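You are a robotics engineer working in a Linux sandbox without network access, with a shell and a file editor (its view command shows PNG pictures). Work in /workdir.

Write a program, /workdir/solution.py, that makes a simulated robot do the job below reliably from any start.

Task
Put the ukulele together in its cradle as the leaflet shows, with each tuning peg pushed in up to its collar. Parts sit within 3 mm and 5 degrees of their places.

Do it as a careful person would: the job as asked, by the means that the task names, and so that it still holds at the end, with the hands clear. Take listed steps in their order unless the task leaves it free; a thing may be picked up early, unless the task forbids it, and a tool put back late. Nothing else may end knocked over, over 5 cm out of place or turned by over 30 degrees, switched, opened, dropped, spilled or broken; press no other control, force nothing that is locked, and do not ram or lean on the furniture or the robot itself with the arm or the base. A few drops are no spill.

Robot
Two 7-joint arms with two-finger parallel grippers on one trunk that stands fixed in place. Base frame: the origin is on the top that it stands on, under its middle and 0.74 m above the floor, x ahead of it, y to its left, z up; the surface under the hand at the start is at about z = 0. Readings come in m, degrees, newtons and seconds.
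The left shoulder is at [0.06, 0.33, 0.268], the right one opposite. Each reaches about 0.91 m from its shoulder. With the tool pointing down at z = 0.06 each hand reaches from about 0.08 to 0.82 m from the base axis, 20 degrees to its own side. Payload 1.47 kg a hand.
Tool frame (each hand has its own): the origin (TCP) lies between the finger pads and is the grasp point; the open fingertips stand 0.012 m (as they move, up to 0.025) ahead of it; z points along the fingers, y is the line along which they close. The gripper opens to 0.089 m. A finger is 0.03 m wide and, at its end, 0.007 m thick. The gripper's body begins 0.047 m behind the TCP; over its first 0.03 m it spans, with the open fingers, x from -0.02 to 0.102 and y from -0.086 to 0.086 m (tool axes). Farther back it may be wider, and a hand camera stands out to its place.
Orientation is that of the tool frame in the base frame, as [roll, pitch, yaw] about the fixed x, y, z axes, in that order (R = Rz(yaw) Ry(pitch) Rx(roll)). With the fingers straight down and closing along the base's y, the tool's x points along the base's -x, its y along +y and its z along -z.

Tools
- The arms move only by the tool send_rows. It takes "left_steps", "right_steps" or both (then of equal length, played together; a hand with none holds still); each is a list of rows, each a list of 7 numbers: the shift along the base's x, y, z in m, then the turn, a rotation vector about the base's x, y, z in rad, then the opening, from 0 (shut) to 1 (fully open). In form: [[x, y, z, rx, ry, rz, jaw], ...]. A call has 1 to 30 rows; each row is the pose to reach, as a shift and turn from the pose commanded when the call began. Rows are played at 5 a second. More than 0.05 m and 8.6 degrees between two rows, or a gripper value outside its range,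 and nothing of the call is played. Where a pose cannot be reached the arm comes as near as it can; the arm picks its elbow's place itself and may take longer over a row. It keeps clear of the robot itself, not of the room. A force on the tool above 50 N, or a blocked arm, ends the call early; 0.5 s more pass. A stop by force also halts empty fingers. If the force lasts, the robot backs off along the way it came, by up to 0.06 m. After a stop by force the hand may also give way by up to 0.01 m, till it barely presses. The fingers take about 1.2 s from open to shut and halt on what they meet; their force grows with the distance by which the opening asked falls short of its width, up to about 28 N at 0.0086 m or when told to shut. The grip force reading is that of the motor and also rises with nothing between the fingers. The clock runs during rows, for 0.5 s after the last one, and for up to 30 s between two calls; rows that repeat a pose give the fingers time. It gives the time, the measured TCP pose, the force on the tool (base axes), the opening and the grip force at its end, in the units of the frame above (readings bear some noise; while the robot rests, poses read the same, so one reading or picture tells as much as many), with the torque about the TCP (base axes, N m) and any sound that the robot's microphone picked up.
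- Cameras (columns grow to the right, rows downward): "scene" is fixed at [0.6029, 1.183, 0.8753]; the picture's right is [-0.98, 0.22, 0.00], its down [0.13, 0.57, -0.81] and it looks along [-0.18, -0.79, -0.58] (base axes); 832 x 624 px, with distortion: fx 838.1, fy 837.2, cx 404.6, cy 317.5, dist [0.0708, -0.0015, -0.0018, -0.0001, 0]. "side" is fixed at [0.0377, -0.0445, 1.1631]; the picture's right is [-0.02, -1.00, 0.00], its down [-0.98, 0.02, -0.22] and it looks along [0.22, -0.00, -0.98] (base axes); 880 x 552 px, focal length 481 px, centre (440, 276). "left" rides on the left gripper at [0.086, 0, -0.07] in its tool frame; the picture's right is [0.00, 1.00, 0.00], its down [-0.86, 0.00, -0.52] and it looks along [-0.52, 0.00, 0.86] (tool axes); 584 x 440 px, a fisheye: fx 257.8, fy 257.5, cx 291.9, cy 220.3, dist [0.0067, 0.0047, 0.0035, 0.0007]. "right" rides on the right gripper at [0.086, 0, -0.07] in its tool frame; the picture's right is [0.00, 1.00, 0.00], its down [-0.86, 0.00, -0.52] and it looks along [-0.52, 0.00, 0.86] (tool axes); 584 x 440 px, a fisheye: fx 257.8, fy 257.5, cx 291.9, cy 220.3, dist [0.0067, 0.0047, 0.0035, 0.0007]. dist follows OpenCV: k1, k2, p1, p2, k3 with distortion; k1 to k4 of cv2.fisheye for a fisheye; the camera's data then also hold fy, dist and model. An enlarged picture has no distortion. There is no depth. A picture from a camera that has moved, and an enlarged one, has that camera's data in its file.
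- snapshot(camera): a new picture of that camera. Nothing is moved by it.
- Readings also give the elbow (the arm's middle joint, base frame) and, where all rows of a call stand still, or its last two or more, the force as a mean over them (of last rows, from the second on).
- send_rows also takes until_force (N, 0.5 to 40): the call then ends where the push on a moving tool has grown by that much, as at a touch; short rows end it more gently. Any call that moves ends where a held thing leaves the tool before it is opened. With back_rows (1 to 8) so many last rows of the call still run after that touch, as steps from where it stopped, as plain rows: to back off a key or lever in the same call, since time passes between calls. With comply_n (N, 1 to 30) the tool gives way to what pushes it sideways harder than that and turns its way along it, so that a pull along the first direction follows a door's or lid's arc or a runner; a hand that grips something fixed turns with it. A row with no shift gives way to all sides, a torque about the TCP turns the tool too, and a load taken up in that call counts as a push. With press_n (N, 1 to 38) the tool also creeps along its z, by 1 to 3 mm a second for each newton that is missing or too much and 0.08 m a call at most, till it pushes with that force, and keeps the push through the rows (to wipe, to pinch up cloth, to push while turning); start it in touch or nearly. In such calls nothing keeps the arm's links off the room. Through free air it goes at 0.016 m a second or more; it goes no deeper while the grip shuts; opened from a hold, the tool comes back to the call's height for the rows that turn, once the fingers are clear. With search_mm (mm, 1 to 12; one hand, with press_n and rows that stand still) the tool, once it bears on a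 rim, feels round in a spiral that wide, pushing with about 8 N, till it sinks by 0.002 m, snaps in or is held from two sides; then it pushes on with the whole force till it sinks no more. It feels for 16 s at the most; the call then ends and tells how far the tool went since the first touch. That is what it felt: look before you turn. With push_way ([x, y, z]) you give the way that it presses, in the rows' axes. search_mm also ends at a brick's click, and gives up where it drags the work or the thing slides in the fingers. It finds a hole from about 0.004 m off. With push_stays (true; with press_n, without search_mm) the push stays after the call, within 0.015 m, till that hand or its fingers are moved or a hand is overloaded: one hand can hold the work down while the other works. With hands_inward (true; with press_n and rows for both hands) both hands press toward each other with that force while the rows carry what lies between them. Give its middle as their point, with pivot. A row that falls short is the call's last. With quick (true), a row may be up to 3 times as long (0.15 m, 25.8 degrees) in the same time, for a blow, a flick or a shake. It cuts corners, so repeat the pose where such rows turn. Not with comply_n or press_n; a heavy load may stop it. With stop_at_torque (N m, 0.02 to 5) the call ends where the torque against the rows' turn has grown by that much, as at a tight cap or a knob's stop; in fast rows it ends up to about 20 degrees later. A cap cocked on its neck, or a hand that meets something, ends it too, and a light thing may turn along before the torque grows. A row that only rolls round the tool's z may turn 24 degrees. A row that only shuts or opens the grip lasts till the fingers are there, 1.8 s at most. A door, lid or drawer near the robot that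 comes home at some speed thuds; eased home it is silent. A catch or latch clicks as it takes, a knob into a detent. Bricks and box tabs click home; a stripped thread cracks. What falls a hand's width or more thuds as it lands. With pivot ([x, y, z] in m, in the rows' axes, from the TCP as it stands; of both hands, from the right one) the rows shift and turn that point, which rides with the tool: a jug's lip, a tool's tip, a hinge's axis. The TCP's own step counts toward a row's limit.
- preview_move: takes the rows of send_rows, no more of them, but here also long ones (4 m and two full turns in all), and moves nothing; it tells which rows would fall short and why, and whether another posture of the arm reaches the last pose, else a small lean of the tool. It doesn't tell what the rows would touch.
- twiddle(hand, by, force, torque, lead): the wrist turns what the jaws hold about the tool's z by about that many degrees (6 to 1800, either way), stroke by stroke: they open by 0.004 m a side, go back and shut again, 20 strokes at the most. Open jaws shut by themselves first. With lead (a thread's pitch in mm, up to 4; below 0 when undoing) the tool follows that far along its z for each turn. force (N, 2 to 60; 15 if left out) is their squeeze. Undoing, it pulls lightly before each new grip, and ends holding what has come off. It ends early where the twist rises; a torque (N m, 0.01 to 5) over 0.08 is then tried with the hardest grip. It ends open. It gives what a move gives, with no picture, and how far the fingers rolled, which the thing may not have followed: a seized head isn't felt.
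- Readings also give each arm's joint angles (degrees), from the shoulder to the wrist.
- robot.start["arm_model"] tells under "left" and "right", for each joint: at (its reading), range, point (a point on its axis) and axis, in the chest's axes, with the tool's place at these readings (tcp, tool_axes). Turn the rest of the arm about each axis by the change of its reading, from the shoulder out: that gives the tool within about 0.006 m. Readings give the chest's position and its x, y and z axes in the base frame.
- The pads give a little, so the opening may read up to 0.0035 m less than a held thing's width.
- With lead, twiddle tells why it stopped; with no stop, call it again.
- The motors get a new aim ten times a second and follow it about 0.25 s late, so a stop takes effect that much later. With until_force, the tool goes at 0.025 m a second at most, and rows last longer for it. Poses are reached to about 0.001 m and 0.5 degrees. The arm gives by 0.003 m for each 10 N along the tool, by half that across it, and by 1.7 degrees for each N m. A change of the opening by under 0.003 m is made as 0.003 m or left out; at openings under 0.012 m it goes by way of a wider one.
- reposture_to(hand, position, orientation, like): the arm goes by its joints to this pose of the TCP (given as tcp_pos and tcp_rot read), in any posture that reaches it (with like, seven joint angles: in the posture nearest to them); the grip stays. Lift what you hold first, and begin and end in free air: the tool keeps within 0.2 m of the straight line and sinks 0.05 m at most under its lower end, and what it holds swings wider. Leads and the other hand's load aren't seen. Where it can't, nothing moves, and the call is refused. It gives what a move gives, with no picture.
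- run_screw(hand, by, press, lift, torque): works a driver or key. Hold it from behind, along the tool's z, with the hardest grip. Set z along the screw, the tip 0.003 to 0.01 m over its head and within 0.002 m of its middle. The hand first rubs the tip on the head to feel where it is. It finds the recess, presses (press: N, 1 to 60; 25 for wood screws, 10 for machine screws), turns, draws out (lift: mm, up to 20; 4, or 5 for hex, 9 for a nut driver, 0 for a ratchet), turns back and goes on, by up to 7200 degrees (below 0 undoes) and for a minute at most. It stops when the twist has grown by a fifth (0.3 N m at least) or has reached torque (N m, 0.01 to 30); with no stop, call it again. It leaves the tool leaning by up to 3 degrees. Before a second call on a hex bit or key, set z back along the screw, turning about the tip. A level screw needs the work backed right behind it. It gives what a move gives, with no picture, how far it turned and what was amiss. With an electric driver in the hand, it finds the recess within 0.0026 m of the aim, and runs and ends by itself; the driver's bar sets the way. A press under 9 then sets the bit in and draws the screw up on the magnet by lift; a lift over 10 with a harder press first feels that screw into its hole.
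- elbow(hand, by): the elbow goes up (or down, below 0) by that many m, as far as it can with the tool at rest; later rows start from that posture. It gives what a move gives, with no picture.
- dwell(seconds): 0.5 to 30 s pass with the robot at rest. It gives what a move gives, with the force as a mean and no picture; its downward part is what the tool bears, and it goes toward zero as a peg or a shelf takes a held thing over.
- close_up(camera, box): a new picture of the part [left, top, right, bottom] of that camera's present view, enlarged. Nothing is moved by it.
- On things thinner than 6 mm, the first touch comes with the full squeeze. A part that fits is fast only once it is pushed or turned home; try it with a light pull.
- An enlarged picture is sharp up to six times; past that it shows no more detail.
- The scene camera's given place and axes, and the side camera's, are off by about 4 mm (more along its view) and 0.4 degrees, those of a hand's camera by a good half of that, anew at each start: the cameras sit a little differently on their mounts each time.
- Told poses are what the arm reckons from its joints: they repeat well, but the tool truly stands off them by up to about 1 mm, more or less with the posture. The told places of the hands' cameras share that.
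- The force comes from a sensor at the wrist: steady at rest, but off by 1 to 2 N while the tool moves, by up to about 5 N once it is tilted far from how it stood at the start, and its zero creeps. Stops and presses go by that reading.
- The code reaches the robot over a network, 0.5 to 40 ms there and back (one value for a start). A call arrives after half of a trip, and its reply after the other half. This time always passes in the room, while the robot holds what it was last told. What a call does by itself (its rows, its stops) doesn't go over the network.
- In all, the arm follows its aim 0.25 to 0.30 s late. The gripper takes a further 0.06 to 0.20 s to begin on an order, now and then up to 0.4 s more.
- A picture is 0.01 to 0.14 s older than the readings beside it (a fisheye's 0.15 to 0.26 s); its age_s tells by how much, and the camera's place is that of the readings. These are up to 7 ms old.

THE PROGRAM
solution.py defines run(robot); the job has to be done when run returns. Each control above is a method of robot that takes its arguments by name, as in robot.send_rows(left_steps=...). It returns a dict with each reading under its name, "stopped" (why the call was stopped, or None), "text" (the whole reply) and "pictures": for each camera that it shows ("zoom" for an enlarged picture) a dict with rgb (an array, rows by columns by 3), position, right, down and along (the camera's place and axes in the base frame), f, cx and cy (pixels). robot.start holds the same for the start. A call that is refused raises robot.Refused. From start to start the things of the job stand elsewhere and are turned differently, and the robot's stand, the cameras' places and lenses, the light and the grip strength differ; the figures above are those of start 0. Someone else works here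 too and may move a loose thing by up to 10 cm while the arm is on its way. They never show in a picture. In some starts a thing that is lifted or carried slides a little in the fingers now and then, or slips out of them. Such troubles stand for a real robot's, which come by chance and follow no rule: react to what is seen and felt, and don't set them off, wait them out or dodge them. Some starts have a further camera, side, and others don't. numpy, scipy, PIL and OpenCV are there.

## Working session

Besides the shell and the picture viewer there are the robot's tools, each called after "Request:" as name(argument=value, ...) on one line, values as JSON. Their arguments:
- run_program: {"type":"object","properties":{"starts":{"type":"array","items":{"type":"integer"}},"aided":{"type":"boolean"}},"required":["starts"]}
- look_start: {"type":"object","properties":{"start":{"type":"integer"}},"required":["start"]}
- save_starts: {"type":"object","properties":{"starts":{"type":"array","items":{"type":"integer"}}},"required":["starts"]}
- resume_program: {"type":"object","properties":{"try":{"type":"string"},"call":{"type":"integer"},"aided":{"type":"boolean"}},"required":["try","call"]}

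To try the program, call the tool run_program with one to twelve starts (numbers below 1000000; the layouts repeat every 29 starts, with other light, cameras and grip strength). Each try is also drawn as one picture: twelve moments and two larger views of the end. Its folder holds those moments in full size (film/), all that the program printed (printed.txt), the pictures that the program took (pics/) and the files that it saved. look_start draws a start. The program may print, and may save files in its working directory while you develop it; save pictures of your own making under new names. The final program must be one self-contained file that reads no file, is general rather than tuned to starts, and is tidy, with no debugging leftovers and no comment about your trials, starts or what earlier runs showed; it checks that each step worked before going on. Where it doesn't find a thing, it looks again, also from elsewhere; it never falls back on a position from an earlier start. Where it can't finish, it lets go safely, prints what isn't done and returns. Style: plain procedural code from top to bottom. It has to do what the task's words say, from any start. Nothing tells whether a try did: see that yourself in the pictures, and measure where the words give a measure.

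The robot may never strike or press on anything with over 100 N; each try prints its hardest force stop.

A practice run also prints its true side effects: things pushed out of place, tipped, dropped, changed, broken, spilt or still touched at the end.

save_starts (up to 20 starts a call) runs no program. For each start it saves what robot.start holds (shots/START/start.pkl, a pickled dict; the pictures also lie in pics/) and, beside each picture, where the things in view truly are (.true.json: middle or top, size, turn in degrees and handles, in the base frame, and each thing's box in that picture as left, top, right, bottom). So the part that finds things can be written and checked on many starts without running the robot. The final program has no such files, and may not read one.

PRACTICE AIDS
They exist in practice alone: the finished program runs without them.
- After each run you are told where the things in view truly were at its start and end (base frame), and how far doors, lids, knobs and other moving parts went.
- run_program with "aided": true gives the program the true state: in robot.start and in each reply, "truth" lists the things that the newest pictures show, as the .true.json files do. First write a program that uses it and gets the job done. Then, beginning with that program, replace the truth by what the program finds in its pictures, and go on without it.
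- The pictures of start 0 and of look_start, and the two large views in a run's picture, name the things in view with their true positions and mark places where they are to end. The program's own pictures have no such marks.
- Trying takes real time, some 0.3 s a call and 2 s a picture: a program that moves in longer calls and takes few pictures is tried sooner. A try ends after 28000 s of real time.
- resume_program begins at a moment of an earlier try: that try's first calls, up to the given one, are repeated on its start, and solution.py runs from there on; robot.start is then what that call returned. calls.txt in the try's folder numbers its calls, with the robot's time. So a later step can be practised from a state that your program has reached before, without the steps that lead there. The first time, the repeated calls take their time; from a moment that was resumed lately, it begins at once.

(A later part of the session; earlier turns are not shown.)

```bash
cd /workdir && cat src/a_base.py src/b_shape.py src/c_parts.py src/c_parts2.py
```

```text
"""Assemble the ukulele kit in its cradle, in the order of the leaflet.

Parts are found in hand-camera pictures and located by fitting their edges.
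Each one is gripped, measured again in the fingers together with its seat,
fed in under force control and checked afterwards.
Poses are 4x4 matrices in metres; the shapes of the parts are given in mm.
"""
import contextlib
import functools
import itertools
from types import SimpleNamespace as Record

import cv2
import numpy as np
from numpy.linalg import inv
from scipy.interpolate import CubicSpline
from scipy.linalg import block_diag
from scipy.optimize import least_squares
from scipy.sparse.csgraph import shortest_path
from scipy.spatial import ConvexHull
from scipy.spatial.distance import cdist
from scipy.spatial.transform import Rotation

MM = 0.001
DEG = np.pi / 180
UP = np.array([0.0, 0.0, 1.0])
HANDS = ("left", "right")
PLANES = {"x": (1, 2), "y": (2, 0), "z": (0, 1)}


# ---------------------------------------------------------------- poses

def shift(x=0.0, y=0.0, z=0.0):
    pose = np.eye(4)
    pose[:3, 3] = x, y, z
    return pose


def shift_mm(x=0.0, y=0.0, z=0.0):
    return shift(x * MM, y * MM, z * MM)


def turn(axis, degrees):
    pose = np.eye(4)
    i, j = PLANES[axis]
    pose[i, i] = pose[j, j] = np.cos(degrees * DEG)
    pose[j, i] = np.sin(degrees * DEG)
    pose[i, j] = -pose[j, i]
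    return pose


def apply(pose, points):
    return np.asarray(points, float) @ pose[:3, :3].T + pose[:3, 3]


def norm(vectors):
    return np.linalg.norm(vectors, axis=-1)


def unit(vectors):
    return np.asarray(vectors, float) / (norm(vectors)[..., None] + 1e-12)


def nudged(pose, step):
    """The pose after a shift and a turn about its own origin, in base axes."""
    new = pose.copy()
    new[:3, :3] = Rotation.from_rotvec(step[3:]).as_matrix() @ pose[:3, :3]
    new[:3, 3] += step[:3]
    return new


def step_between(start, end):
    """The shift and rotation vector that nudge start to end."""
    spin = Rotation.from_matrix(end[:3, :3] @ start[:3, :3].T).as_rotvec()
    return np.concatenate([end[:3, 3] - start[:3, 3], spin])


def gap(start, end):
    """Distance in mm and angle in degrees between two poses."""
    step = step_between(start, end)
    return norm(step[:3]) / MM, norm(step[3:]) / DEG


def cheapest(options):
    return min(options, key=lambda option: option[0])


def spread(mm, degrees):
    """Standard deviations of a pose; each argument is one number or three."""
    return np.concatenate([np.ones(3) * mm * MM, np.ones(3) * degrees * DEG])


# ---------------------------------------------------------------- shapes

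def solid(points, drawn=True):
    """A convex piece: its edges (ends and face normals), its face planes and points on its skin."""
    points = np.array(points, float) * MM
    hull = ConvexHull(points)
    edges, skin = [], [points]
    for face, neighbours in enumerate(hull.neighbors):
        triangle = points[hull.simplices[face]]
        count = int(np.ptp(triangle, axis=0).max() / (2 * MM)) + 1
        i, j = np.triu_indices(count + 1)
        skin.append(np.c_[i, j - i, count - j] @ triangle / count)
        for corner, other in enumerate(neighbours):
            first, second = hull.equations[[face, other], :3]
            if drawn and other > face and first @ second < 0.9995:
                edges.append([*np.delete(triangle, corner, axis=0), first, second, 0])
    return Record(edges=edges, solids=[np.unique(hull.equations.round(7), axis=0)], skin=skin)


def line(points, normal=UP, closed=True, light=0):
    """Edges in a face, as of a marking or a hole; light is 1 if their left side is the lighter, -1 if the right."""
    points = np.array(points, float) * MM
    pairs = list(zip(points, np.roll(points, -1, axis=0)))[:None if closed else -1]
    return Record(edges=[[a, b, normal, normal, light] for a, b in pairs], solids=[], skin=[points])


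def corners(xs, ys, zs):
    return list(itertools.product(xs, ys, zs))


def block(xs, ys, zs, drawn=True):
    return solid(corners(xs, ys, zs), drawn)


def both(half, middle=0.0):
    return middle - half, middle + half


def at_height(points, z):
    return [(x, y, z) for x, y in points]


def rectangle(xs, ys, z):
    return at_height([(xs[0], ys[0]), (xs[1], ys[0]), (xs[1], ys[1]), (xs[0], ys[1])], z)


def circle(radius, centre, axis=2, sides=24):
    angles = np.arange(sides) * 2 * np.pi / sides
    flat = np.c_[radius * np.cos(angles), radius * np.sin(angles), np.zeros(sides)]
    return list(np.roll(flat, axis + 1, axis=1) + centre)


def turned(profile, centre=(0, 0, 0), axis=2, sides=20, drawn=True):
    """A convex piece as from a lathe; the profile lists (radius, place along the axis)."""
    rims = [circle(radius, centre + along * np.eye(3)[axis], axis, sides) for radius, along in profile]
    return solid(np.vstack(rims), drawn)


def thinned(points, spacing):
    return points[np.unique(np.round(points / spacing).astype(int), axis=0, return_index=True)[1]]


def model_of(pieces, spacing=1.0):
    """Join pieces into a model: points along all edges, the solids that hide them, and a skin of points."""
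    samples = []
    for a, b, first, second, light in (edge for piece in pieces for edge in piece.edges):
        count = max(1, int(norm(b - a) / (spacing * MM)))
        traits = [unit(b - a), first, second, light * np.cross(first, unit(b - a))]
        samples += [[a + share * (b - a), *traits] for share in (np.arange(count) + 0.5) / count]
    point, way, first, second, lighter = np.array(samples, float).reshape(-1, 5, 3).transpose(1, 0, 2)
    bend = np.sum(first * second, axis=1)
    skin = np.vstack([points for piece in pieces for points in piece.skin])
    box = np.c_[np.vstack([np.eye(3), -np.eye(3)]), np.r_[-skin.max(axis=0), skin.min(axis=0)]]
    rarity = np.sum(np.abs(way @ way[::3].T) > 0.9, axis=1, initial=1) ** -0.6
    return Record(point=point, way=way, weight=rarity * len(rarity) / (rarity.sum() + 1e-9), first=first, second=second, lighter=lighter,
                  smooth=(bend > 0.8) & (bend < 0.9999), box=box, hull=skin[ConvexHull(skin).vertices],
                  solids=[planes for piece in pieces for planes in piece.solids],
                  skin=np.vstack([thinned(skin, 2.5 * MM), thinned(point, 1.5 * MM)]))


# ---------------------------------------------------------------- the kit
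# In each model x is the long axis and z = 0 the top face (for a peg, its axis).

HALF_OUTLINE = np.array([
    (-119.5, 0.0), (-116.3, 23.9), (-105.6, 47.8), (-89.4, 65.8), (-69.8, 76.9), (-48.0, 80.9),
    (-25.7, 76.9), (-9.2, 68.2), (1.1, 59.4), (12.4, 51.5), (25.0, 48.9), (38.0, 50.9),
    (52.1, 57.6), (69.0, 60.8), (86.1, 58.3), (102.7, 49.4), (114.2, 37.5), (120.0, 27.1)])


def outline(inset=0.0, count=200):
    """The outline of body and soundboard, clockwise from one end of the flat front to the other."""
    knots = np.vstack([HALF_OUTLINE[:0:-1] * [1, -1], HALF_OUTLINE])
    lengths = np.r_[0, np.cumsum(norm(np.diff(knots, axis=0)))]
    curve, along = CubicSpline(lengths, knots), np.linspace(0, lengths[-1], count)
    points = curve(along) + inset * unit(curve(along, 1))[:, ::-1] * [1, -1]
    return np.minimum(points, [120 - inset, np.inf])


def pin(x, y, height):
    return turned([(3.1, 0), (3.1, height - 1.9), (1.7, height)], (x, y, 0), sides=16)


def body_model(*extras):
    mortise = [(120, 26), (120, 8.03), (104.1, 13.42), (104.1, -13.42), (120, -8.03), (120, -26)]
    neck_block = [(115, 22), (96.1, 22), (96.1, -22), (115, -22)]
    pocket = np.array([(-30.7, 72), (-30.7, 53.8), (-25.06, 53.8), (-25.06, 64.3),
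                       (-14.33, 64.3), (-14.33, 53.8), (-8.7, 53.8), (-8.7, 61)])
    rim = outline(), outline(3.54)[2:-2], mortise, neck_block
    pieces = [line(at_height(points, 0), closed=False) for points in rim]
    pieces += [line(at_height(pocket * [1, side], -3), closed=False) for side in both(1)]
    pieces += [block((-30.7, -8.7), (54 * side, 68 * side), (-49, -3), False) for side in both(1)]
    pieces += [line(corners([120], [y], (-30, 0)), (1, 0, 0), False) for y in both(8.03)]
    pieces.append(block((96.1, 119.9), both(22), (-49, 0), False))
    wall = np.stack([outline(0.2, 33), outline(3.5, 33)], axis=1)
    for stretch in np.concatenate([wall[:-1], wall[1:]], axis=1):
        pieces.append(solid(at_height(stretch, 0) + at_height(stretch, -52), False))
    return model_of([*pieces, *extras], 2)


def cradle_model():
    """The cradle, in the frame of the body that it holds."""
    pieces = [block((-139.5, 132), both(100), (-60, -52)), block((132, 270), both(32), (-60, -52)),
              block((243, 268), both(31.5), (-53, -22))]
    return model_of(pieces + [block((243, 268), (19 * side, 32 * side), (-53, -4)) for side in both(1)], 2)


def board_model():
    pieces = [line(at_height(outline(inset), 0), light=light) for inset, light in ((0.83, 1), (2.87, -1))]
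    pieces += [line(circle(23, (45.16, 0, 0), sides=72), light=-1)] + [pin(-51.65, y, 8.4) for y in both(28)]
    edge = outline(0, 33)[16:]
    for pair in zip(edge[:-1], edge[1:]):
        strip = np.vstack([pair, np.multiply(pair, [1, -1])])
        pieces.append(solid(at_height(strip, 0) + at_height(strip, -3.3) + at_height(strip * 0.95, -10), False))
    return model_of(pieces, 2)


def neck_model():
    pieces = [solid(corners([0], both(7.76), (-39.3, -3.4)) + corners([-16], both(13.1), (-39.3, -3.4))),
              solid(corners([0], both(22), (-9.4, 0)) + corners([172.3], both(18), (-9.4, 0)), False),
              solid(corners([179.1], both(17.8), (-16.2, 0)) + corners([191.4], both(28.05), (-24.5, -6.3)), False),
              line([(0, -22, 0), (172.3, -18, 0), (172.3, 18, 0), (0, 22, 0)]),
              line([(191.4, -28.05, -6.3), (179.1, -17.8, 0), (179.1, 17.8, 0), (191.4, 28.05, -6.3)], closed=False),
              block((191.4, 289), both(28.05), (-24.5, -6.3)), pin(20.64, 0, 5.8), pin(128.35, 0, 5.8),
              solid(corners((0, 179), both(17.5), [-9]) + corners((0, 179), both(9), [-22]), False),
              block((0.2, 22), both(14), (-43, -9), False)]
    for side in both(1):
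        pieces.append(line(rectangle((200, 277), (8.1 * side, 17.9 * side), -6.3)))
        pieces += [line(circle(3.9, (x, 28.05 * side, -14.5), axis=1), (0, side, 0)) for x in (216.4, 261.2)]
    return model_of(pieces, 1.5)


def fretboard_model():
    pieces = [solid(corners([-101.2], both(22.76), (-5.4, 0)) + corners([101], both(17.94), (-5.4, 0)))]
    pieces += [line(circle(3.5, (x, 0, 0)), light=-1) for x in (-50.67, 57.64)]
    for fret, side in itertools.product(range(1, 15), both(1)):
        x = 101.06 - 345.26 * (1 - 2 ** (-fret / 12)) + 0.84 * side
        pieces.append(line(corners([x], both(18.7 - 0.022 * x), [0.6]), closed=False, light=side))
    return model_of(pieces, 2)


def ring_model():
    pieces = [turned([(28.8, -4), (28.8, 0)], sides=72), turned([(22.5, -12), (22.5, -4)], sides=72)]
    inlay = (18.2, 0), (21.0, -1), (22.45, 1), (25.0, -1), (26.45, 1)
    return model_of(pieces + [line(circle(radius, (0, 0, 0), sides=72), light=light) for radius, light in inlay], 2)


def bridge_model():
    pieces = [block(both(35.9), both(11.8), (-9, 0)), line(rectangle(both(20), both(2.3), 0), light=-1)]
    return model_of(pieces + [line(circle(3.5, (x, 0, 0)), light=-1) for x in both(28)])


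def bar_model(length, width):
    return model_of([block(both(length / 2), both(width / 2), (-16, 0))])


def peg_model():
    button = []
    for a, b in itertools.product(np.linspace(0, np.pi / 2, 4), repeat=2):
        x, y, z = 4.06 * (np.array([np.cos(a) * np.cos(b), np.sin(a) * np.cos(b), np.sin(b)]) - 1)
        button += corners(both(9.53 + x, -18.5), both(10.56 + y), both(4.55 + z))
    profiles = [(3.96, -10), (3.96, -4)], [(3.96, -5), (5.7, -3.06), (5.7, 0)], [(3.48, -1), (3.48, 24.5), (1.67, 26.5)]
    return model_of([solid(button)] + [turned(profile, axis=0) for profile in profiles], 0.7)


def rack_model():
    pieces = [block(both(70), both(45), (-4.5, 0))]
    for x, y in itertools.product(both(40), both(28)):
        pieces += [block(both(4.9, x - 18.8), both(4.9, y), (-2, 10.7)),
                   block(both(5.9, x + 14.2), both(7, y), (-2, 11.6))]
        pieces += [block(both(5.9, x + 14.2), both(1.85, y + cheek), (-2, 17.3)) for cheek in both(6.05)]
    return model_of(pieces, 1.5)


def holder_model():
    slots = [line(rectangle(xs, both(half), 0), light=-1) for xs, half in (((-56, -15), 2.7), ((16, 55), 3.6))]
    return model_of([block(both(59.5), both(9), (-12, 0))] + slots, 1.5)


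def leaflet_model():
    """The leaflet's sloping face; it leans back toward y from its foot on the x axis."""
    face = [(-210, 153, 265), (-210, 0, 0), (210, 0, 0), (210, 153, 265)]
    return model_of([line(face, unit([0, -265, 153]), closed=False),
                     solid(face + corners(both(210), [193], [0]), False)], 4)


# Colours as (middle, width) of log red/green, log green/blue and log brightness, against the table's.
MAHOGANY = (0.52, 0.38, 0.1), (0.17, 0.2, 0.6)
ROSEWOOD = (0.21, 0.18, -0.3), (0.1, 0.12, 0.7)
SPRUCE = (0.26, 0.5, 0.6), (0.1, 0.18, 0.4)
WHITE = (0.1, 0.17, 0.95), (0.1, 0.13, 0.35)
BLACK = (0.04, 0.04, -1.0), (0.12, 0.14, 0.4)
SHEEN = (0.06, 0.06, -0.15), (0.1, 0.12, 0.6)
TABLE = (0.0, 0.0, -0.1), (0.07, 0.08, 0.6)

ONE_WAY = [np.eye(4)]
TWO_WAYS = [np.eye(4), turn("z", 180)]
FOUR_WAYS = TWO_WAYS + [turn("x", 180), turn("y", 180)]


def lying(height, roll=0):
    return shift_mm(z=height) @ turn("x", roll)


def kind_of(model, colours, patch, lies, twins=ONE_WAY):
    """A kind of thing: its colours and where they show, how it may lie, and the turns that leave it the same."""
    middle = (model.skin.min(axis=0) + model.skin.max(axis=0)) / 2
    twins = [shift(*middle) @ twin @ shift(*-middle) for twin in twins]
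    return Record(model=model, colours=colours, patch=np.array(patch, float) * MM, lies=lies, twins=twins,
                  middle=middle, hull=model.hull,
                  size=np.ptp(model.skin, axis=0).max())


def bar_kind(length, width, colours):
    patch = corners(np.linspace(-0.42, 0.42, 9) * length, [0], [-8])
    return kind_of(bar_model(length, width), colours, patch, [lying(16), lying(width / 2, 90)], FOUR_WAYS)


KINDS = {
    "leaflet": kind_of(leaflet_model(), [WHITE], corners(range(-200, 201, 10), [8], [14]), [lying(0)]),
    "body": kind_of(body_model(), [MAHOGANY], at_height(outline(22, 40), 0), [lying(60)]),
    "soundboard": kind_of(board_model(), [SPRUCE], at_height(outline(14, 40), 0), [lying(20)]),
    "neck": kind_of(neck_model(), [MAHOGANY], corners(range(5, 285, 10), [0], [0]), [lying(48)]),
    "fretboard": kind_of(fretboard_model(), [ROSEWOOD], corners(range(-95, 96, 7), both(10), [0]), [lying(14)]),
    "rack": kind_of(rack_model(), [SPRUCE], corners(range(-60, 61, 12), (-41, 0, 41), [0]), [lying(4.5)]),
    "holder": kind_of(holder_model(), [SPRUCE], corners(range(-55, 56, 10), both(6), [0]), [lying(12)], TWO_WAYS),
    "rosette": kind_of(ring_model(), [ROSEWOOD], circle(23.7, (0, 0, 0)), [lying(12)],
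                       [turn("z", angle) for angle in range(0, 360, 15)]),
    "bridge": kind_of(bridge_model(), [ROSEWOOD], corners(range(-30, 31, 6), both(7.5), [0]), [lying(9)], TWO_WAYS),
    "brace": bar_kind(128, 10, [SPRUCE]),
    "peg": kind_of(peg_model(), [WHITE], corners((-23, -18, -14), (-5, 0, 5), [0]), [lying(17), lying(7)],
                   [np.eye(4), turn("x", 180)]),
    "saddle": bar_kind(39, 4, [WHITE]),
    "string guide": bar_kind(36, 6, [BLACK, SHEEN]),
}
CRADLE = cradle_model()
BODY_ON_PLATE = body_model(line(rectangle((-139.5, 132), both(99.8), -53.1)))
```

```bash
cd /workdir && cat src/d_fit.py src/d_look.py src/e_arm.py
```

```text
# ---------------------------------------------------------------- fitting edges

def pixels(view, points):
    """Where base-frame points lie in an undistorted picture."""
    local = apply(inv(view.pose), points)
    return view.f * local[..., :2] / np.maximum(local[..., 2:], 1e-4) + view.centre


def in_picture(view, spots, margin=2):
    size = np.array(view.image.shape[1::-1])
    return np.all((spots > margin) & (spots < size - 1 - margin), axis=-1)


def colours_at(image, spots):
    spots = spots.astype(np.float32)
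    return cv2.remap(image, spots[..., 0], spots[..., 1], cv2.INTER_LINEAR, borderMode=cv2.BORDER_REPLICATE)


def pierces(planes, eye, points):
    """Which lines from the points to the eye pass through a convex solid."""
    height = points @ planes[:, :3].T + planes[:, 3] + 0.05 * MM
    slope = (eye - points) @ planes[:, :3].T
    crossing = -height / np.where(slope == 0, 1e-12, slope)
    enters = np.where(slope < 0, crossing, 0).max(axis=1, initial=0)
    return enters < np.where(slope >= 0, crossing, 1).min(axis=1, initial=1)


def hidden_by(screens, eye, points):
    """Which of the points are hidden from the eye by the screens, each a model with its pose."""
    hidden = np.zeros(len(points), bool)
    for model, pose in screens:
        own_eye, own_points = apply(inv(pose), eye), apply(inv(pose), points)
        near = np.flatnonzero(pierces(model.box, own_eye, own_points))
        for planes in model.solids if len(near) else []:
            if np.max(planes[:, :3] @ own_eye + planes[:, 3]) > 0:
                hidden[near] |= pierces(planes, own_eye, own_points[near])
    return hidden


def visible_edges(model, pose, view, screens=()):
    """Indices of the model's edge points that the view should show."""
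    eye = view.pose[:3, 3]
    sight = unit(apply(inv(pose), eye) - model.point)
    first, second = np.sum(sight * model.first, axis=1), np.sum(sight * model.second, axis=1)
    shown = np.where(model.smooth, first * second < 0, np.maximum(first, second) > 0.03)
    shown &= np.abs(np.sum(sight * model.way, axis=1)) < 0.97
    points = apply(pose, model.point)
    index = np.flatnonzero(shown & in_picture(view, pixels(view, points), 4))
    return index[~hidden_by([(model, pose), *view.screens, *screens], eye, points[index])]


def find_edges(model, pose, view, index, reach):
    """Search across the model's edges, up to reach metres to either side.

    Gives the edge points, the direction in which each was searched, how far that
    way the picture's edge lies, how clear it is (0 to 1) and the size of a pixel.
    """
    points = apply(pose, model.point[index])
    ways = model.way[index] @ pose[:3, :3].T
    across = unit(np.cross(ways, points - view.pose[:3, 3]))
    spots = pixels(view, points)
    tangent = unit(pixels(view, points + ways * 1e-4) - spots)
    normal = tangent[:, ::-1] * [1, -1]
    pixel = 1e-4 / (np.sum((pixels(view, points + across * 1e-4) - spots) * normal, axis=1) + 1e-9)
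    span = max(reach / np.median(np.abs(pixel)), 2.5)
    stride = max(0.7, span / 24)
    steps = np.arange(-int(span / stride) - 2, int(span / stride) + 3) * stride
    lanes = spots[:, None] + steps[None, :, None] * normal[:, None]
    profile = sum(colours_at(view.image, lanes + side * tangent[:, None]) for side in (-2, -1, 0, 1, 2)) / 5
    change = profile[:, 2:] - profile[:, :-2]
    lighter = np.sum((model.lighter[index] @ pose[:3, :3].T) * across, axis=1) * pixel
    contrast = norm(change) * (lighter[:, None] * change.sum(axis=2) >= 0)
    before, peak, after = contrast[:, :-2], contrast[:, 1:-1], contrast[:, 2:]
    clarity = np.where((peak >= before) & (peak > after), peak ** 2 / (peak ** 2 + view.grain ** 2), 0)
    merit = clarity * peak ** 0.25 * np.exp(-1.5 * (steps[2:-2] / span) ** 2)
    best = np.arange(len(index)), merit.argmax(axis=1)
    curve = np.minimum(before[best] - 2 * peak[best] + after[best], -1e-6)
    fine = np.clip(0.5 * (before[best] - after[best]) / curve, -1, 1)
    return points, across, (steps[2:-2][best[1]] + fine * stride) * pixel, clarity[best], np.abs(pixel)


def edge_equations(model, pose, view, index, reach, centre):
    """Weighted linear equations for the nudge about a centre that lays the model on the picture's edges."""
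    points, across, offset, clarity, pixel = find_edges(model, pose, view, index, reach)
    scale = np.maximum(0.3 * reach, 0.6 * pixel)
    weight = clarity / np.sqrt(1 + (offset / scale) ** 4) / (2 * scale)
    return np.c_[across, np.cross(points - centre, across)] * weight[:, None], offset * weight


def edge_score(model, pose, views, screens=()):
    """The share of the model's visible edges that the pictures confirm; edges of a rare direction count more."""
    confirmed, expected = 0.0, 0.0
    for view in views:
        index = visible_edges(model, pose, view, screens)
        if len(index):
            _, _, offset, clarity, pixel = find_edges(model, pose, view, index, 0.5 * MM)
            confirmed += model.weight[index] @ (clarity * np.exp(-(offset / np.maximum(0.4 * MM, 1.1 * pixel)) ** 2))
            expected += model.weight[index].sum()
    return confirmed / max(expected, 40)


def altered(record, **changes):
    return Record(**{**vars(record), **changes})


def guess_of(model, pose, doubt, frame=None):
    """A pose to be refined. doubt is its spread along and about the axes of a frame, by default at its middle."""
    frame = shift(*apply(pose, model.point.mean(axis=0))) if frame is None else frame
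    return Record(model=model, pose=pose, doubt=doubt, frame=frame, anchor=inv(pose) @ frame, score=0.0)


def fit(guesses, views, screens=(), reach=1.5):
    """The guesses, refined together on the pictures' edges, each with its edge score.

    The views of a second arm may be a little off as a whole; that error is fitted too.
    """
    frame = guesses[-1].frame
    error = guess_of(None, np.eye(4), spread(1, 0.15), frame)
    guesses = [altered(guess) for guess in guesses]
    unknowns, pairs = [*guesses, error], list(itertools.product(range(len(guesses)), range(len(views))))
    belief = block_diag(*[np.kron(np.eye(2), frame[:3, :3].T) / each.doubt[:, None] for each in unknowns])

    def corrected(view):
        return view if view.arm is views[0].arm else altered(view, pose=error.pose @ view.pose)

    def hiding(guess):
        return [*screens, *[(other.model, other.pose) for other in guesses if other is not guess]]

    for radius in np.geomspace(reach, 0.35, 2 + int(np.log2(reach / 0.35) * 1.5)) * MM:
        shown = [visible_edges(guesses[i].model, guesses[i].pose, corrected(views[j]), hiding(guesses[i])) for i, j in pairs]
        for _ in range(3):
            system = [(belief, belief @ np.concatenate([step_between(each.pose @ each.anchor, frame) for each in unknowns]))]
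            for (i, j), index in zip(pairs, shown):
                if len(index):
                    rows, sides = edge_equations(guesses[i].model, guesses[i].pose, corrected(views[j]), index, radius, frame[:3, 3])
                    moved = np.eye(len(unknowns))[i] - np.eye(len(unknowns))[-1] * (views[j].arm is not views[0].arm)
                    system.append((np.kron(moved, rows), sides))
            rows, sides = (np.concatenate(column) for column in zip(*system))
            for each, step in zip(unknowns, np.linalg.lstsq(rows, sides, rcond=None)[0].reshape(-1, 6)):
                each.pose = nudged(each.pose @ each.anchor, step) @ inv(each.anchor)
    for guess in guesses:
        guess.score = edge_score(guess.model, guess.pose, map(corrected, views), hiding(guess))
    return guesses


def edge_field(colours):
    """For each pixel a complex number: twice the angle of the colour gradient, and its clarity from 0 to 1."""
    down, right = np.gradient(np.log(colours + 4), axis=(0, 1))
    doubled = (right + 1j * down) ** 2
    return doubled.sum(axis=2) / (np.abs(doubled).sum(axis=2) + 0.03 ** 2)


def rough_fit(guess, views, screens=(), rounds=12):
    """The guess, moved by a random search to where its edges run along the pictures', with its score."""
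    chance, model, probes = np.random.default_rng(0), guess.model, []
    for view in views:
        index = visible_edges(model, guess.pose, view, screens)
        if len(index) > 20:
            running = np.cumsum(model.weight[index])
            index = index[np.searchsorted(running, np.linspace(0, running[-1], 80))]
        shrink = max(1, round(0.7 * MM * view.f / norm((guess.frame - view.pose)[:3, 3])))
        if shrink not in view.fields:
            small = cv2.GaussianBlur(view.image, (0, 0), shrink - 0.6)[::shrink, ::shrink]
            view.fields[shrink] = edge_field(small) * view.open[::shrink, ::shrink]
        points = np.vstack([model.point[index], model.point[index] + 1e-4 * model.way[index]])
        probes.append((view, shrink, apply(inv(guess.anchor), points)))
    steps = np.zeros((10, 6))
    for reach in np.geomspace(1.2, 0.2, rounds):
        jumps = chance.normal(size=(140, 6)) * (chance.random((140, 6)) < 0.5) * chance.uniform(0.3, 1, (140, 1))
        steps = np.vstack([steps, np.repeat(steps, 14, axis=0) + reach * jumps])
        shifts, turns = np.split(steps * guess.doubt, 2, axis=1)
        turns, scores = Rotation.from_rotvec(turns).as_matrix(), np.zeros(len(steps))
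        for view, shrink, points in probes:
            moved = apply(guess.frame, points @ turns.transpose(0, 2, 1) + shifts[:, None])
            spots, ahead = np.split(pixels(view, moved) / shrink, 2, axis=1)
            tangent, field = (ahead - spots) @ [1, 1j] + 1e-12, view.fields[shrink]
            columns, rows = np.clip(spots + 0.5, 0, np.array(field.shape[::-1]) - 1).astype(int).transpose(2, 0, 1)
            scores -= (field[rows, columns] * tangent.conj() / tangent).real.sum(axis=1)
        scores = scores / max(60, sum(len(probe[2]) / 2 for probe in probes)) - 0.005 * norm(steps) ** 2
        steps = steps[np.argsort(-scores)[:10]]
    pose = guess.frame @ nudged(np.eye(4), steps[0] * guess.doubt) @ inv(guess.anchor)
    return altered(guess, pose=pose, score=scores.max())


# ---------------------------------------------------------------- finding things

def tint(colours):
    red, green, blue = np.moveaxis(np.log(colours + 4), -1, 0)
    return np.stack([red - green, green - blue, (red + green + blue) / 3], axis=-1)


def table_tint(image):
    tints = tint(image[::4, ::4]).reshape(-1, 3)
    return np.median(tints[(np.abs(tints[:, 0] + tints[:, 1]) < 0.3) & (tints[:, 2] < 5.1)], axis=0)


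def likeness(view, colours, colour):
    middle, width = np.float32(colour)
    return np.exp(-0.5 * np.sum(((tint(colours) - view.table - middle) / width) ** 2, axis=-1))


def laid_flat(view, height, cell):
    """The picture as it falls on a level plane: the grid's corner, its colours, and which cells it shows."""
    eye, (rows, columns) = view.pose[:3, 3], view.image.shape[:2]
    lens = np.array([[view.f, 0, view.centre[0]], [0, view.f, view.centre[1]], [0, 0, 1]]) @ view.pose[:3, :3].T
    rays = np.array(corners((0, columns), (0, rows), [1])) @ np.linalg.inv(lens).T
    ends = eye[:2] + (eye[2] - height) * np.clip(rays[:, :2] / np.maximum(-rays[:, 2:], 0.01), -0.9, 0.9)
    corner, size = ends.min(axis=0), (np.ptp(ends, axis=0) / cell + 9).astype(int).tolist()
    plane = lens @ np.c_[np.eye(3)[:, :2] * cell, [*corner, height] - eye]
    image = cv2.GaussianBlur(view.image, (0, 0), max(0.3, 0.6 * cell * view.f / (eye[2] - height)))
    flags = cv2.INTER_LINEAR | cv2.WARP_INVERSE_MAP
    seen = cv2.warpPerspective(view.open, plane, size, flags=flags)
    return corner, cv2.warpPerspective(image, plane, size, flags=flags, borderMode=cv2.BORDER_REPLICATE), seen


def plan_of(kind, lie):
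    """A thing's plan view in complex numbers: its height, edge points with their weights, and its coloured patch.

    Beyond the thing's ends the weights are reversed, since its long edges must stop there.
    """
    model = kind.model
    first, second = model.first @ lie[2, :3], model.second @ lie[2, :3]
    edge, way = apply(lie, model.point), model.way @ lie[:3, :3].T
    shown = np.where(model.smooth, first * second < 1e-6, np.maximum(first, second) > 0.1) & (np.abs(way[:, 2]) < 0.7)
    height = np.median(edge[shown, 2])
    shown &= np.abs(edge[:, 2] - height) < 8 * MM
    edge, way, patch = edge[shown, :2] @ [1, 1j], way[shown, :2] @ [1, 1j], apply(lie, kind.patch)[:, :2] @ [1, 1j]
    running = np.cumsum(np.sum(np.abs((way[:, None] / way).real) > 0.9, axis=1) ** -0.6)
    chosen = np.searchsorted(running, np.linspace(0, running[-1], 48, endpoint=False))
    lengthwise = chosen[np.abs(way[chosen].real) > 0.95][::2]
    beyond = [end + 1j * edge[lengthwise].imag for end in (edge.real.min() - 6 * MM, edge.real.max() + 6 * MM)]
    weights = np.r_[-way[chosen] ** 2, np.full(2 * len(lengthwise), 0.7)] / len(chosen)
    return height, np.concatenate([edge[chosen], *beyond]), weights, patch


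def sightings(kind, lie, view):
    """Likely poses of a thing that lies so, from the match of its plan view with one picture, as (merit, pose)."""
    height, edge, weights, patch = plan_of(kind, lie)
    cell, anchor = np.clip(kind.size / 90, 1.3 * MM, 3 * MM), patch[len(patch) // 2]
    corner, colours, seen = laid_flat(view, height, cell)
    border = int((1.3 * kind.size + 6 * MM) / cell)
    field = np.pad(seen * edge_field(colours), border)
    alike = np.pad(np.max([likeness(view, colours, colour) for colour in kind.colours], axis=0), border)
    promise = (alike * np.minimum(cv2.blur(np.abs(field), (border // 5, border // 5)), 0.4)).ravel()
    seeds = np.flatnonzero(promise > 0.1)
    best, angle = np.zeros(alike.size, np.float32), np.zeros(alike.size)
    upright = sum((lie @ twin @ inv(lie))[2, 2] > 0.9 for twin in kind.twins)
    for yaw in np.arange(0, 360 / upright, np.clip(cell / kind.size * 200, 2, 7.5)):
        spin = np.exp(1j * yaw * DEG)
        steps = [np.round((places - anchor) * spin / cell) for places in (patch[::2], edge)]
        inside, rim = [(step.imag * alike.shape[1] + step.real).astype(int) for step in steps]
        stencil = np.conj(weights * spin ** 2).astype(np.complex64)
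        tried = seeds[(field.take(seeds[:, None] + rim[::5]) @ stencil[::5]).real > 0.04]
        merit = (field.take(tried[:, None] + rim) @ stencil).real + 0.5 * alike.take(tried[:, None] + inside).mean(axis=1)
        better = merit > best[tried]
        best[tried[better]], angle[tried[better]] = merit[better], yaw
    peaks = np.flatnonzero((best == cv2.dilate(best.reshape(alike.shape), np.ones((7, 7))).ravel()) & (best > 0.55))
    places = corner + cell * (np.c_[peaks % alike.shape[1], peaks // alike.shape[1]] - border)
    return [(best[peak], shift(*place) @ turn("z", angle[peak]) @ shift(-anchor.real, -anchor.imag) @ lie)
            for peak, place in zip(peaks, places)]


def views_of(point, views, screens):
    """The views that show a point, the closest first."""
    showing = [view for view in views if in_picture(view, pixels(view, point), 12)
               and not hidden_by([*view.screens, *screens], view.pose[:3, 3], point[None])[0]]
    return sorted(showing, key=lambda view: norm(point - view.pose[:3, 3]) / view.f)


def colour_score(kind, pose, views):
    """How well each of the thing's colours shows in the view that suits it best."""
    patches = [(view, colours_at(view.image, pixels(view, apply(pose, kind.patch))[None])) for view in views]
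    return np.prod([max(likeness(view, patch, colour).mean() for view, patch in patches) for colour in kind.colours])


def unexplained(view, screens):
    """The view with the edges of known things struck out."""
    rest = view.open.copy()
    for model, pose in screens:
        index = visible_edges(model, pose, view, [screen for screen in screens if screen[1] is not pose])
        columns, rows = np.round(pixels(view, apply(pose, model.point[index]))).astype(int).T
        rest[rows, columns] = 0
    return altered(view, open=cv2.erode(rest, np.ones((5, 5))), fields={})


def search(kind, views, screens, floors=(0,), tries=60):
    """The places where the pictures may show a thing of this kind, best first, as (score, pose)."""
    views = [unexplained(view, screens) for view in views]
    seen = [(merit, pose, view) for view in views for lie in kind.lies for floor in floors
            for merit, pose in sightings(kind, shift_mm(z=floor) @ lie, view)]
    checked, found = [], []
    for _, pose, view in sorted(seen, key=lambda entry: -entry[0]):
        patch = apply(pose, kind.patch)
        top = np.r_[patch.mean(axis=0)[:2], patch[:, 2].max() + 3 * MM]
        if len(checked) == tries or any(np.abs(patch - other).max() < 3 * MM for other in checked):
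            continue
        if views_of(top, [view], screens):
            checked.append(patch)
            near = views_of(top, views, screens)
            guess = rough_fit(guess_of(kind.model, pose, spread((3, 3, 5), (8, 8, 3))), near[:4], screens, rounds=8)
            pose, score = guess.pose, guess.score
            sunk = max(0, -apply(pose, kind.hull)[:, 2].min() / MM - 3)
            found.append((score * (min(len(near), 3) / 3 * colour_score(kind, pose, near)) ** 0.25 - 0.03 * sunk, pose))
    distinct = []
    for score, pose in sorted(found, key=lambda entry: -entry[0]):
        if all(norm(apply(pose, kind.middle) - apply(other, kind.middle)) > 18 * MM for _, other in distinct):
            distinct.append((score, pose))
    return distinct


def calibrate(model, expected, views):
    """The correction of a hand camera's mount, and the pose of the model, on which its views agree."""
    unknown, sights = np.zeros(12), []

    def seen_from(view, unknown):
        return view.pose @ inv(view.told @ nudged(np.eye(4), unknown[:6])) @ nudged(expected, unknown[6:])

    def misfit(unknown):
        errors = np.concatenate([rows @ step_between(pose, seen_from(view, unknown)) for view, pose, rows in sights])
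        return np.r_[errors / (1 + errors ** 2) ** 0.3, unknown / np.r_[spread(3, 0.3), spread((9, 9, 0.5), (0.1, 0.1, 3))]]

    for doubt in spread(4, (1, 1, 1.5)), spread(2, 0.5):
        sights.clear()
        for view in views:
            guess = guess_of(model, seen_from(view, unknown), doubt)
            fits = [fit([start], [view])[0] for start in (guess, rough_fit(guess, [view], rounds=25))]
            pose = max(fits, key=lambda each: each.score).pose
            rows = edge_equations(model, pose, view, visible_edges(model, pose, view), 0.5 * MM, pose[:3, 3])[0]
            sights.append((view, pose, rows * edge_score(model, pose, [view]) ** 4))
        unknown = least_squares(misfit, unknown, x_scale=1e-3).x
    return nudged(np.eye(4), unknown[:6]), nudged(expected, unknown[6:])


# ---------------------------------------------------------------- the arms

UPPER_ARM = np.array([0.0525, 0.0, 0.293])
FOREARM = np.array([-0.0775, 0.0, 0.3425])
WRIST_TO_TOOL = np.array([-0.076, 0.0, 0.247])
JOINT_MARGINS = np.array([12, 4, 12, 4, 15, 4, 8])
FULL_OPENING = 89.0
POINTING_DOWN = np.diag([-1.0, 1.0, -1.0, 1.0])


def spins(axis, angles):
    """Rotation matrices about one axis, for many angles in rad."""
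    matrices, (i, j) = np.tile(np.eye(3), (len(angles), 1, 1)), PLANES[axis]
    matrices[:, i, i] = matrices[:, j, j] = np.cos(angles)
    matrices[:, j, i] = np.sin(angles)
    matrices[:, i, j] = -matrices[:, j, i]
    return matrices


def wrapped(angles):
    return (angles + np.pi) % (2 * np.pi) - np.pi


def link_frames(arm, joints):
    """Axes of shoulder, forearm, wrist and tool, and the places of elbow, wrist and tool."""
    q = (np.atleast_2d(joints) * arm.signs * DEG).T
    shoulder = spins("z", q[0]) @ spins("y", q[1])
    upper = shoulder @ spins("z", q[2])
    fore = upper @ spins("y", q[3])
    hand = fore @ spins("z", q[4]) @ spins("y", q[5])
    elbow = arm.shoulder + upper @ UPPER_ARM
    wrist = elbow + fore @ FOREARM
    return (shoulder, fore, hand, hand @ spins("z", q[6] + np.pi)), (elbow, wrist, wrist + hand @ WRIST_TO_TOOL)


def tool_for(arm, joints):
    axes, places = link_frames(arm, joints)
    return np.r_[np.c_[axes[-1][0], places[-1][0]], [[0, 0, 0, 1]]]


def postures(arm, pose, spacing):
    """Sets of joint angles, in degrees, that put the tool at the pose."""
    q7 = np.arange(-172, 173, spacing) * DEG
    hand = pose[:3, :3] @ spins("z", -q7 - np.pi)
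    reach = (pose[:3, 3] - arm.shoulder) @ hand - WRIST_TO_TOOL
    cosine = (norm(reach) ** 2 - UPPER_ARM @ UPPER_ARM - FOREARM @ FOREARM) / (2 * norm(UPPER_ARM) * norm(FOREARM))
    q4 = np.arccos(np.clip(cosine, -1, 1)) + np.arccos(unit(UPPER_ARM) @ unit(FOREARM))
    span = spins("y", -q4) @ UPPER_ARM + FOREARM
    sine = -reach[:, 1] / span[:, 0]
    keep = np.flatnonzero((np.abs(cosine) < 0.96) & (np.abs(sine) < 1))
    if not len(keep):
        return np.zeros((0, 7))
    q5 = np.concatenate([np.arcsin(sine[keep]), np.pi - np.arcsin(sine[keep])])
    q4, q7, hand, reach, span = (value[np.tile(keep, 2)] for value in (q4, q7, hand, reach, span))
    q6 = np.arctan2(span[:, 0] * np.cos(q5), span[:, 2]) - np.arctan2(reach[:, 0], reach[:, 2])
    upper = hand @ spins("y", -q6) @ spins("z", -q5) @ spins("y", -q4)
    q1 = np.arctan2(upper[:, 1, 2], upper[:, 0, 2])
    q2 = np.arccos(np.clip(upper[:, 2, 2], -1, 1))
    q3 = np.arctan2(upper[:, 2, 1], -upper[:, 2, 0])
    joints = np.vstack([np.c_[q1, q2, q3, q4, q5, q6, q7], np.c_[q1 + np.pi, -q2, q3 + np.pi, q4, q5, q6, q7]])
    joints = wrapped(joints * arm.signs) / DEG
    return joints[np.all((joints > arm.limits[:, 0] + JOINT_MARGINS) & (joints < arm.limits[:, 1] - JOINT_MARGINS), axis=1)]
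```

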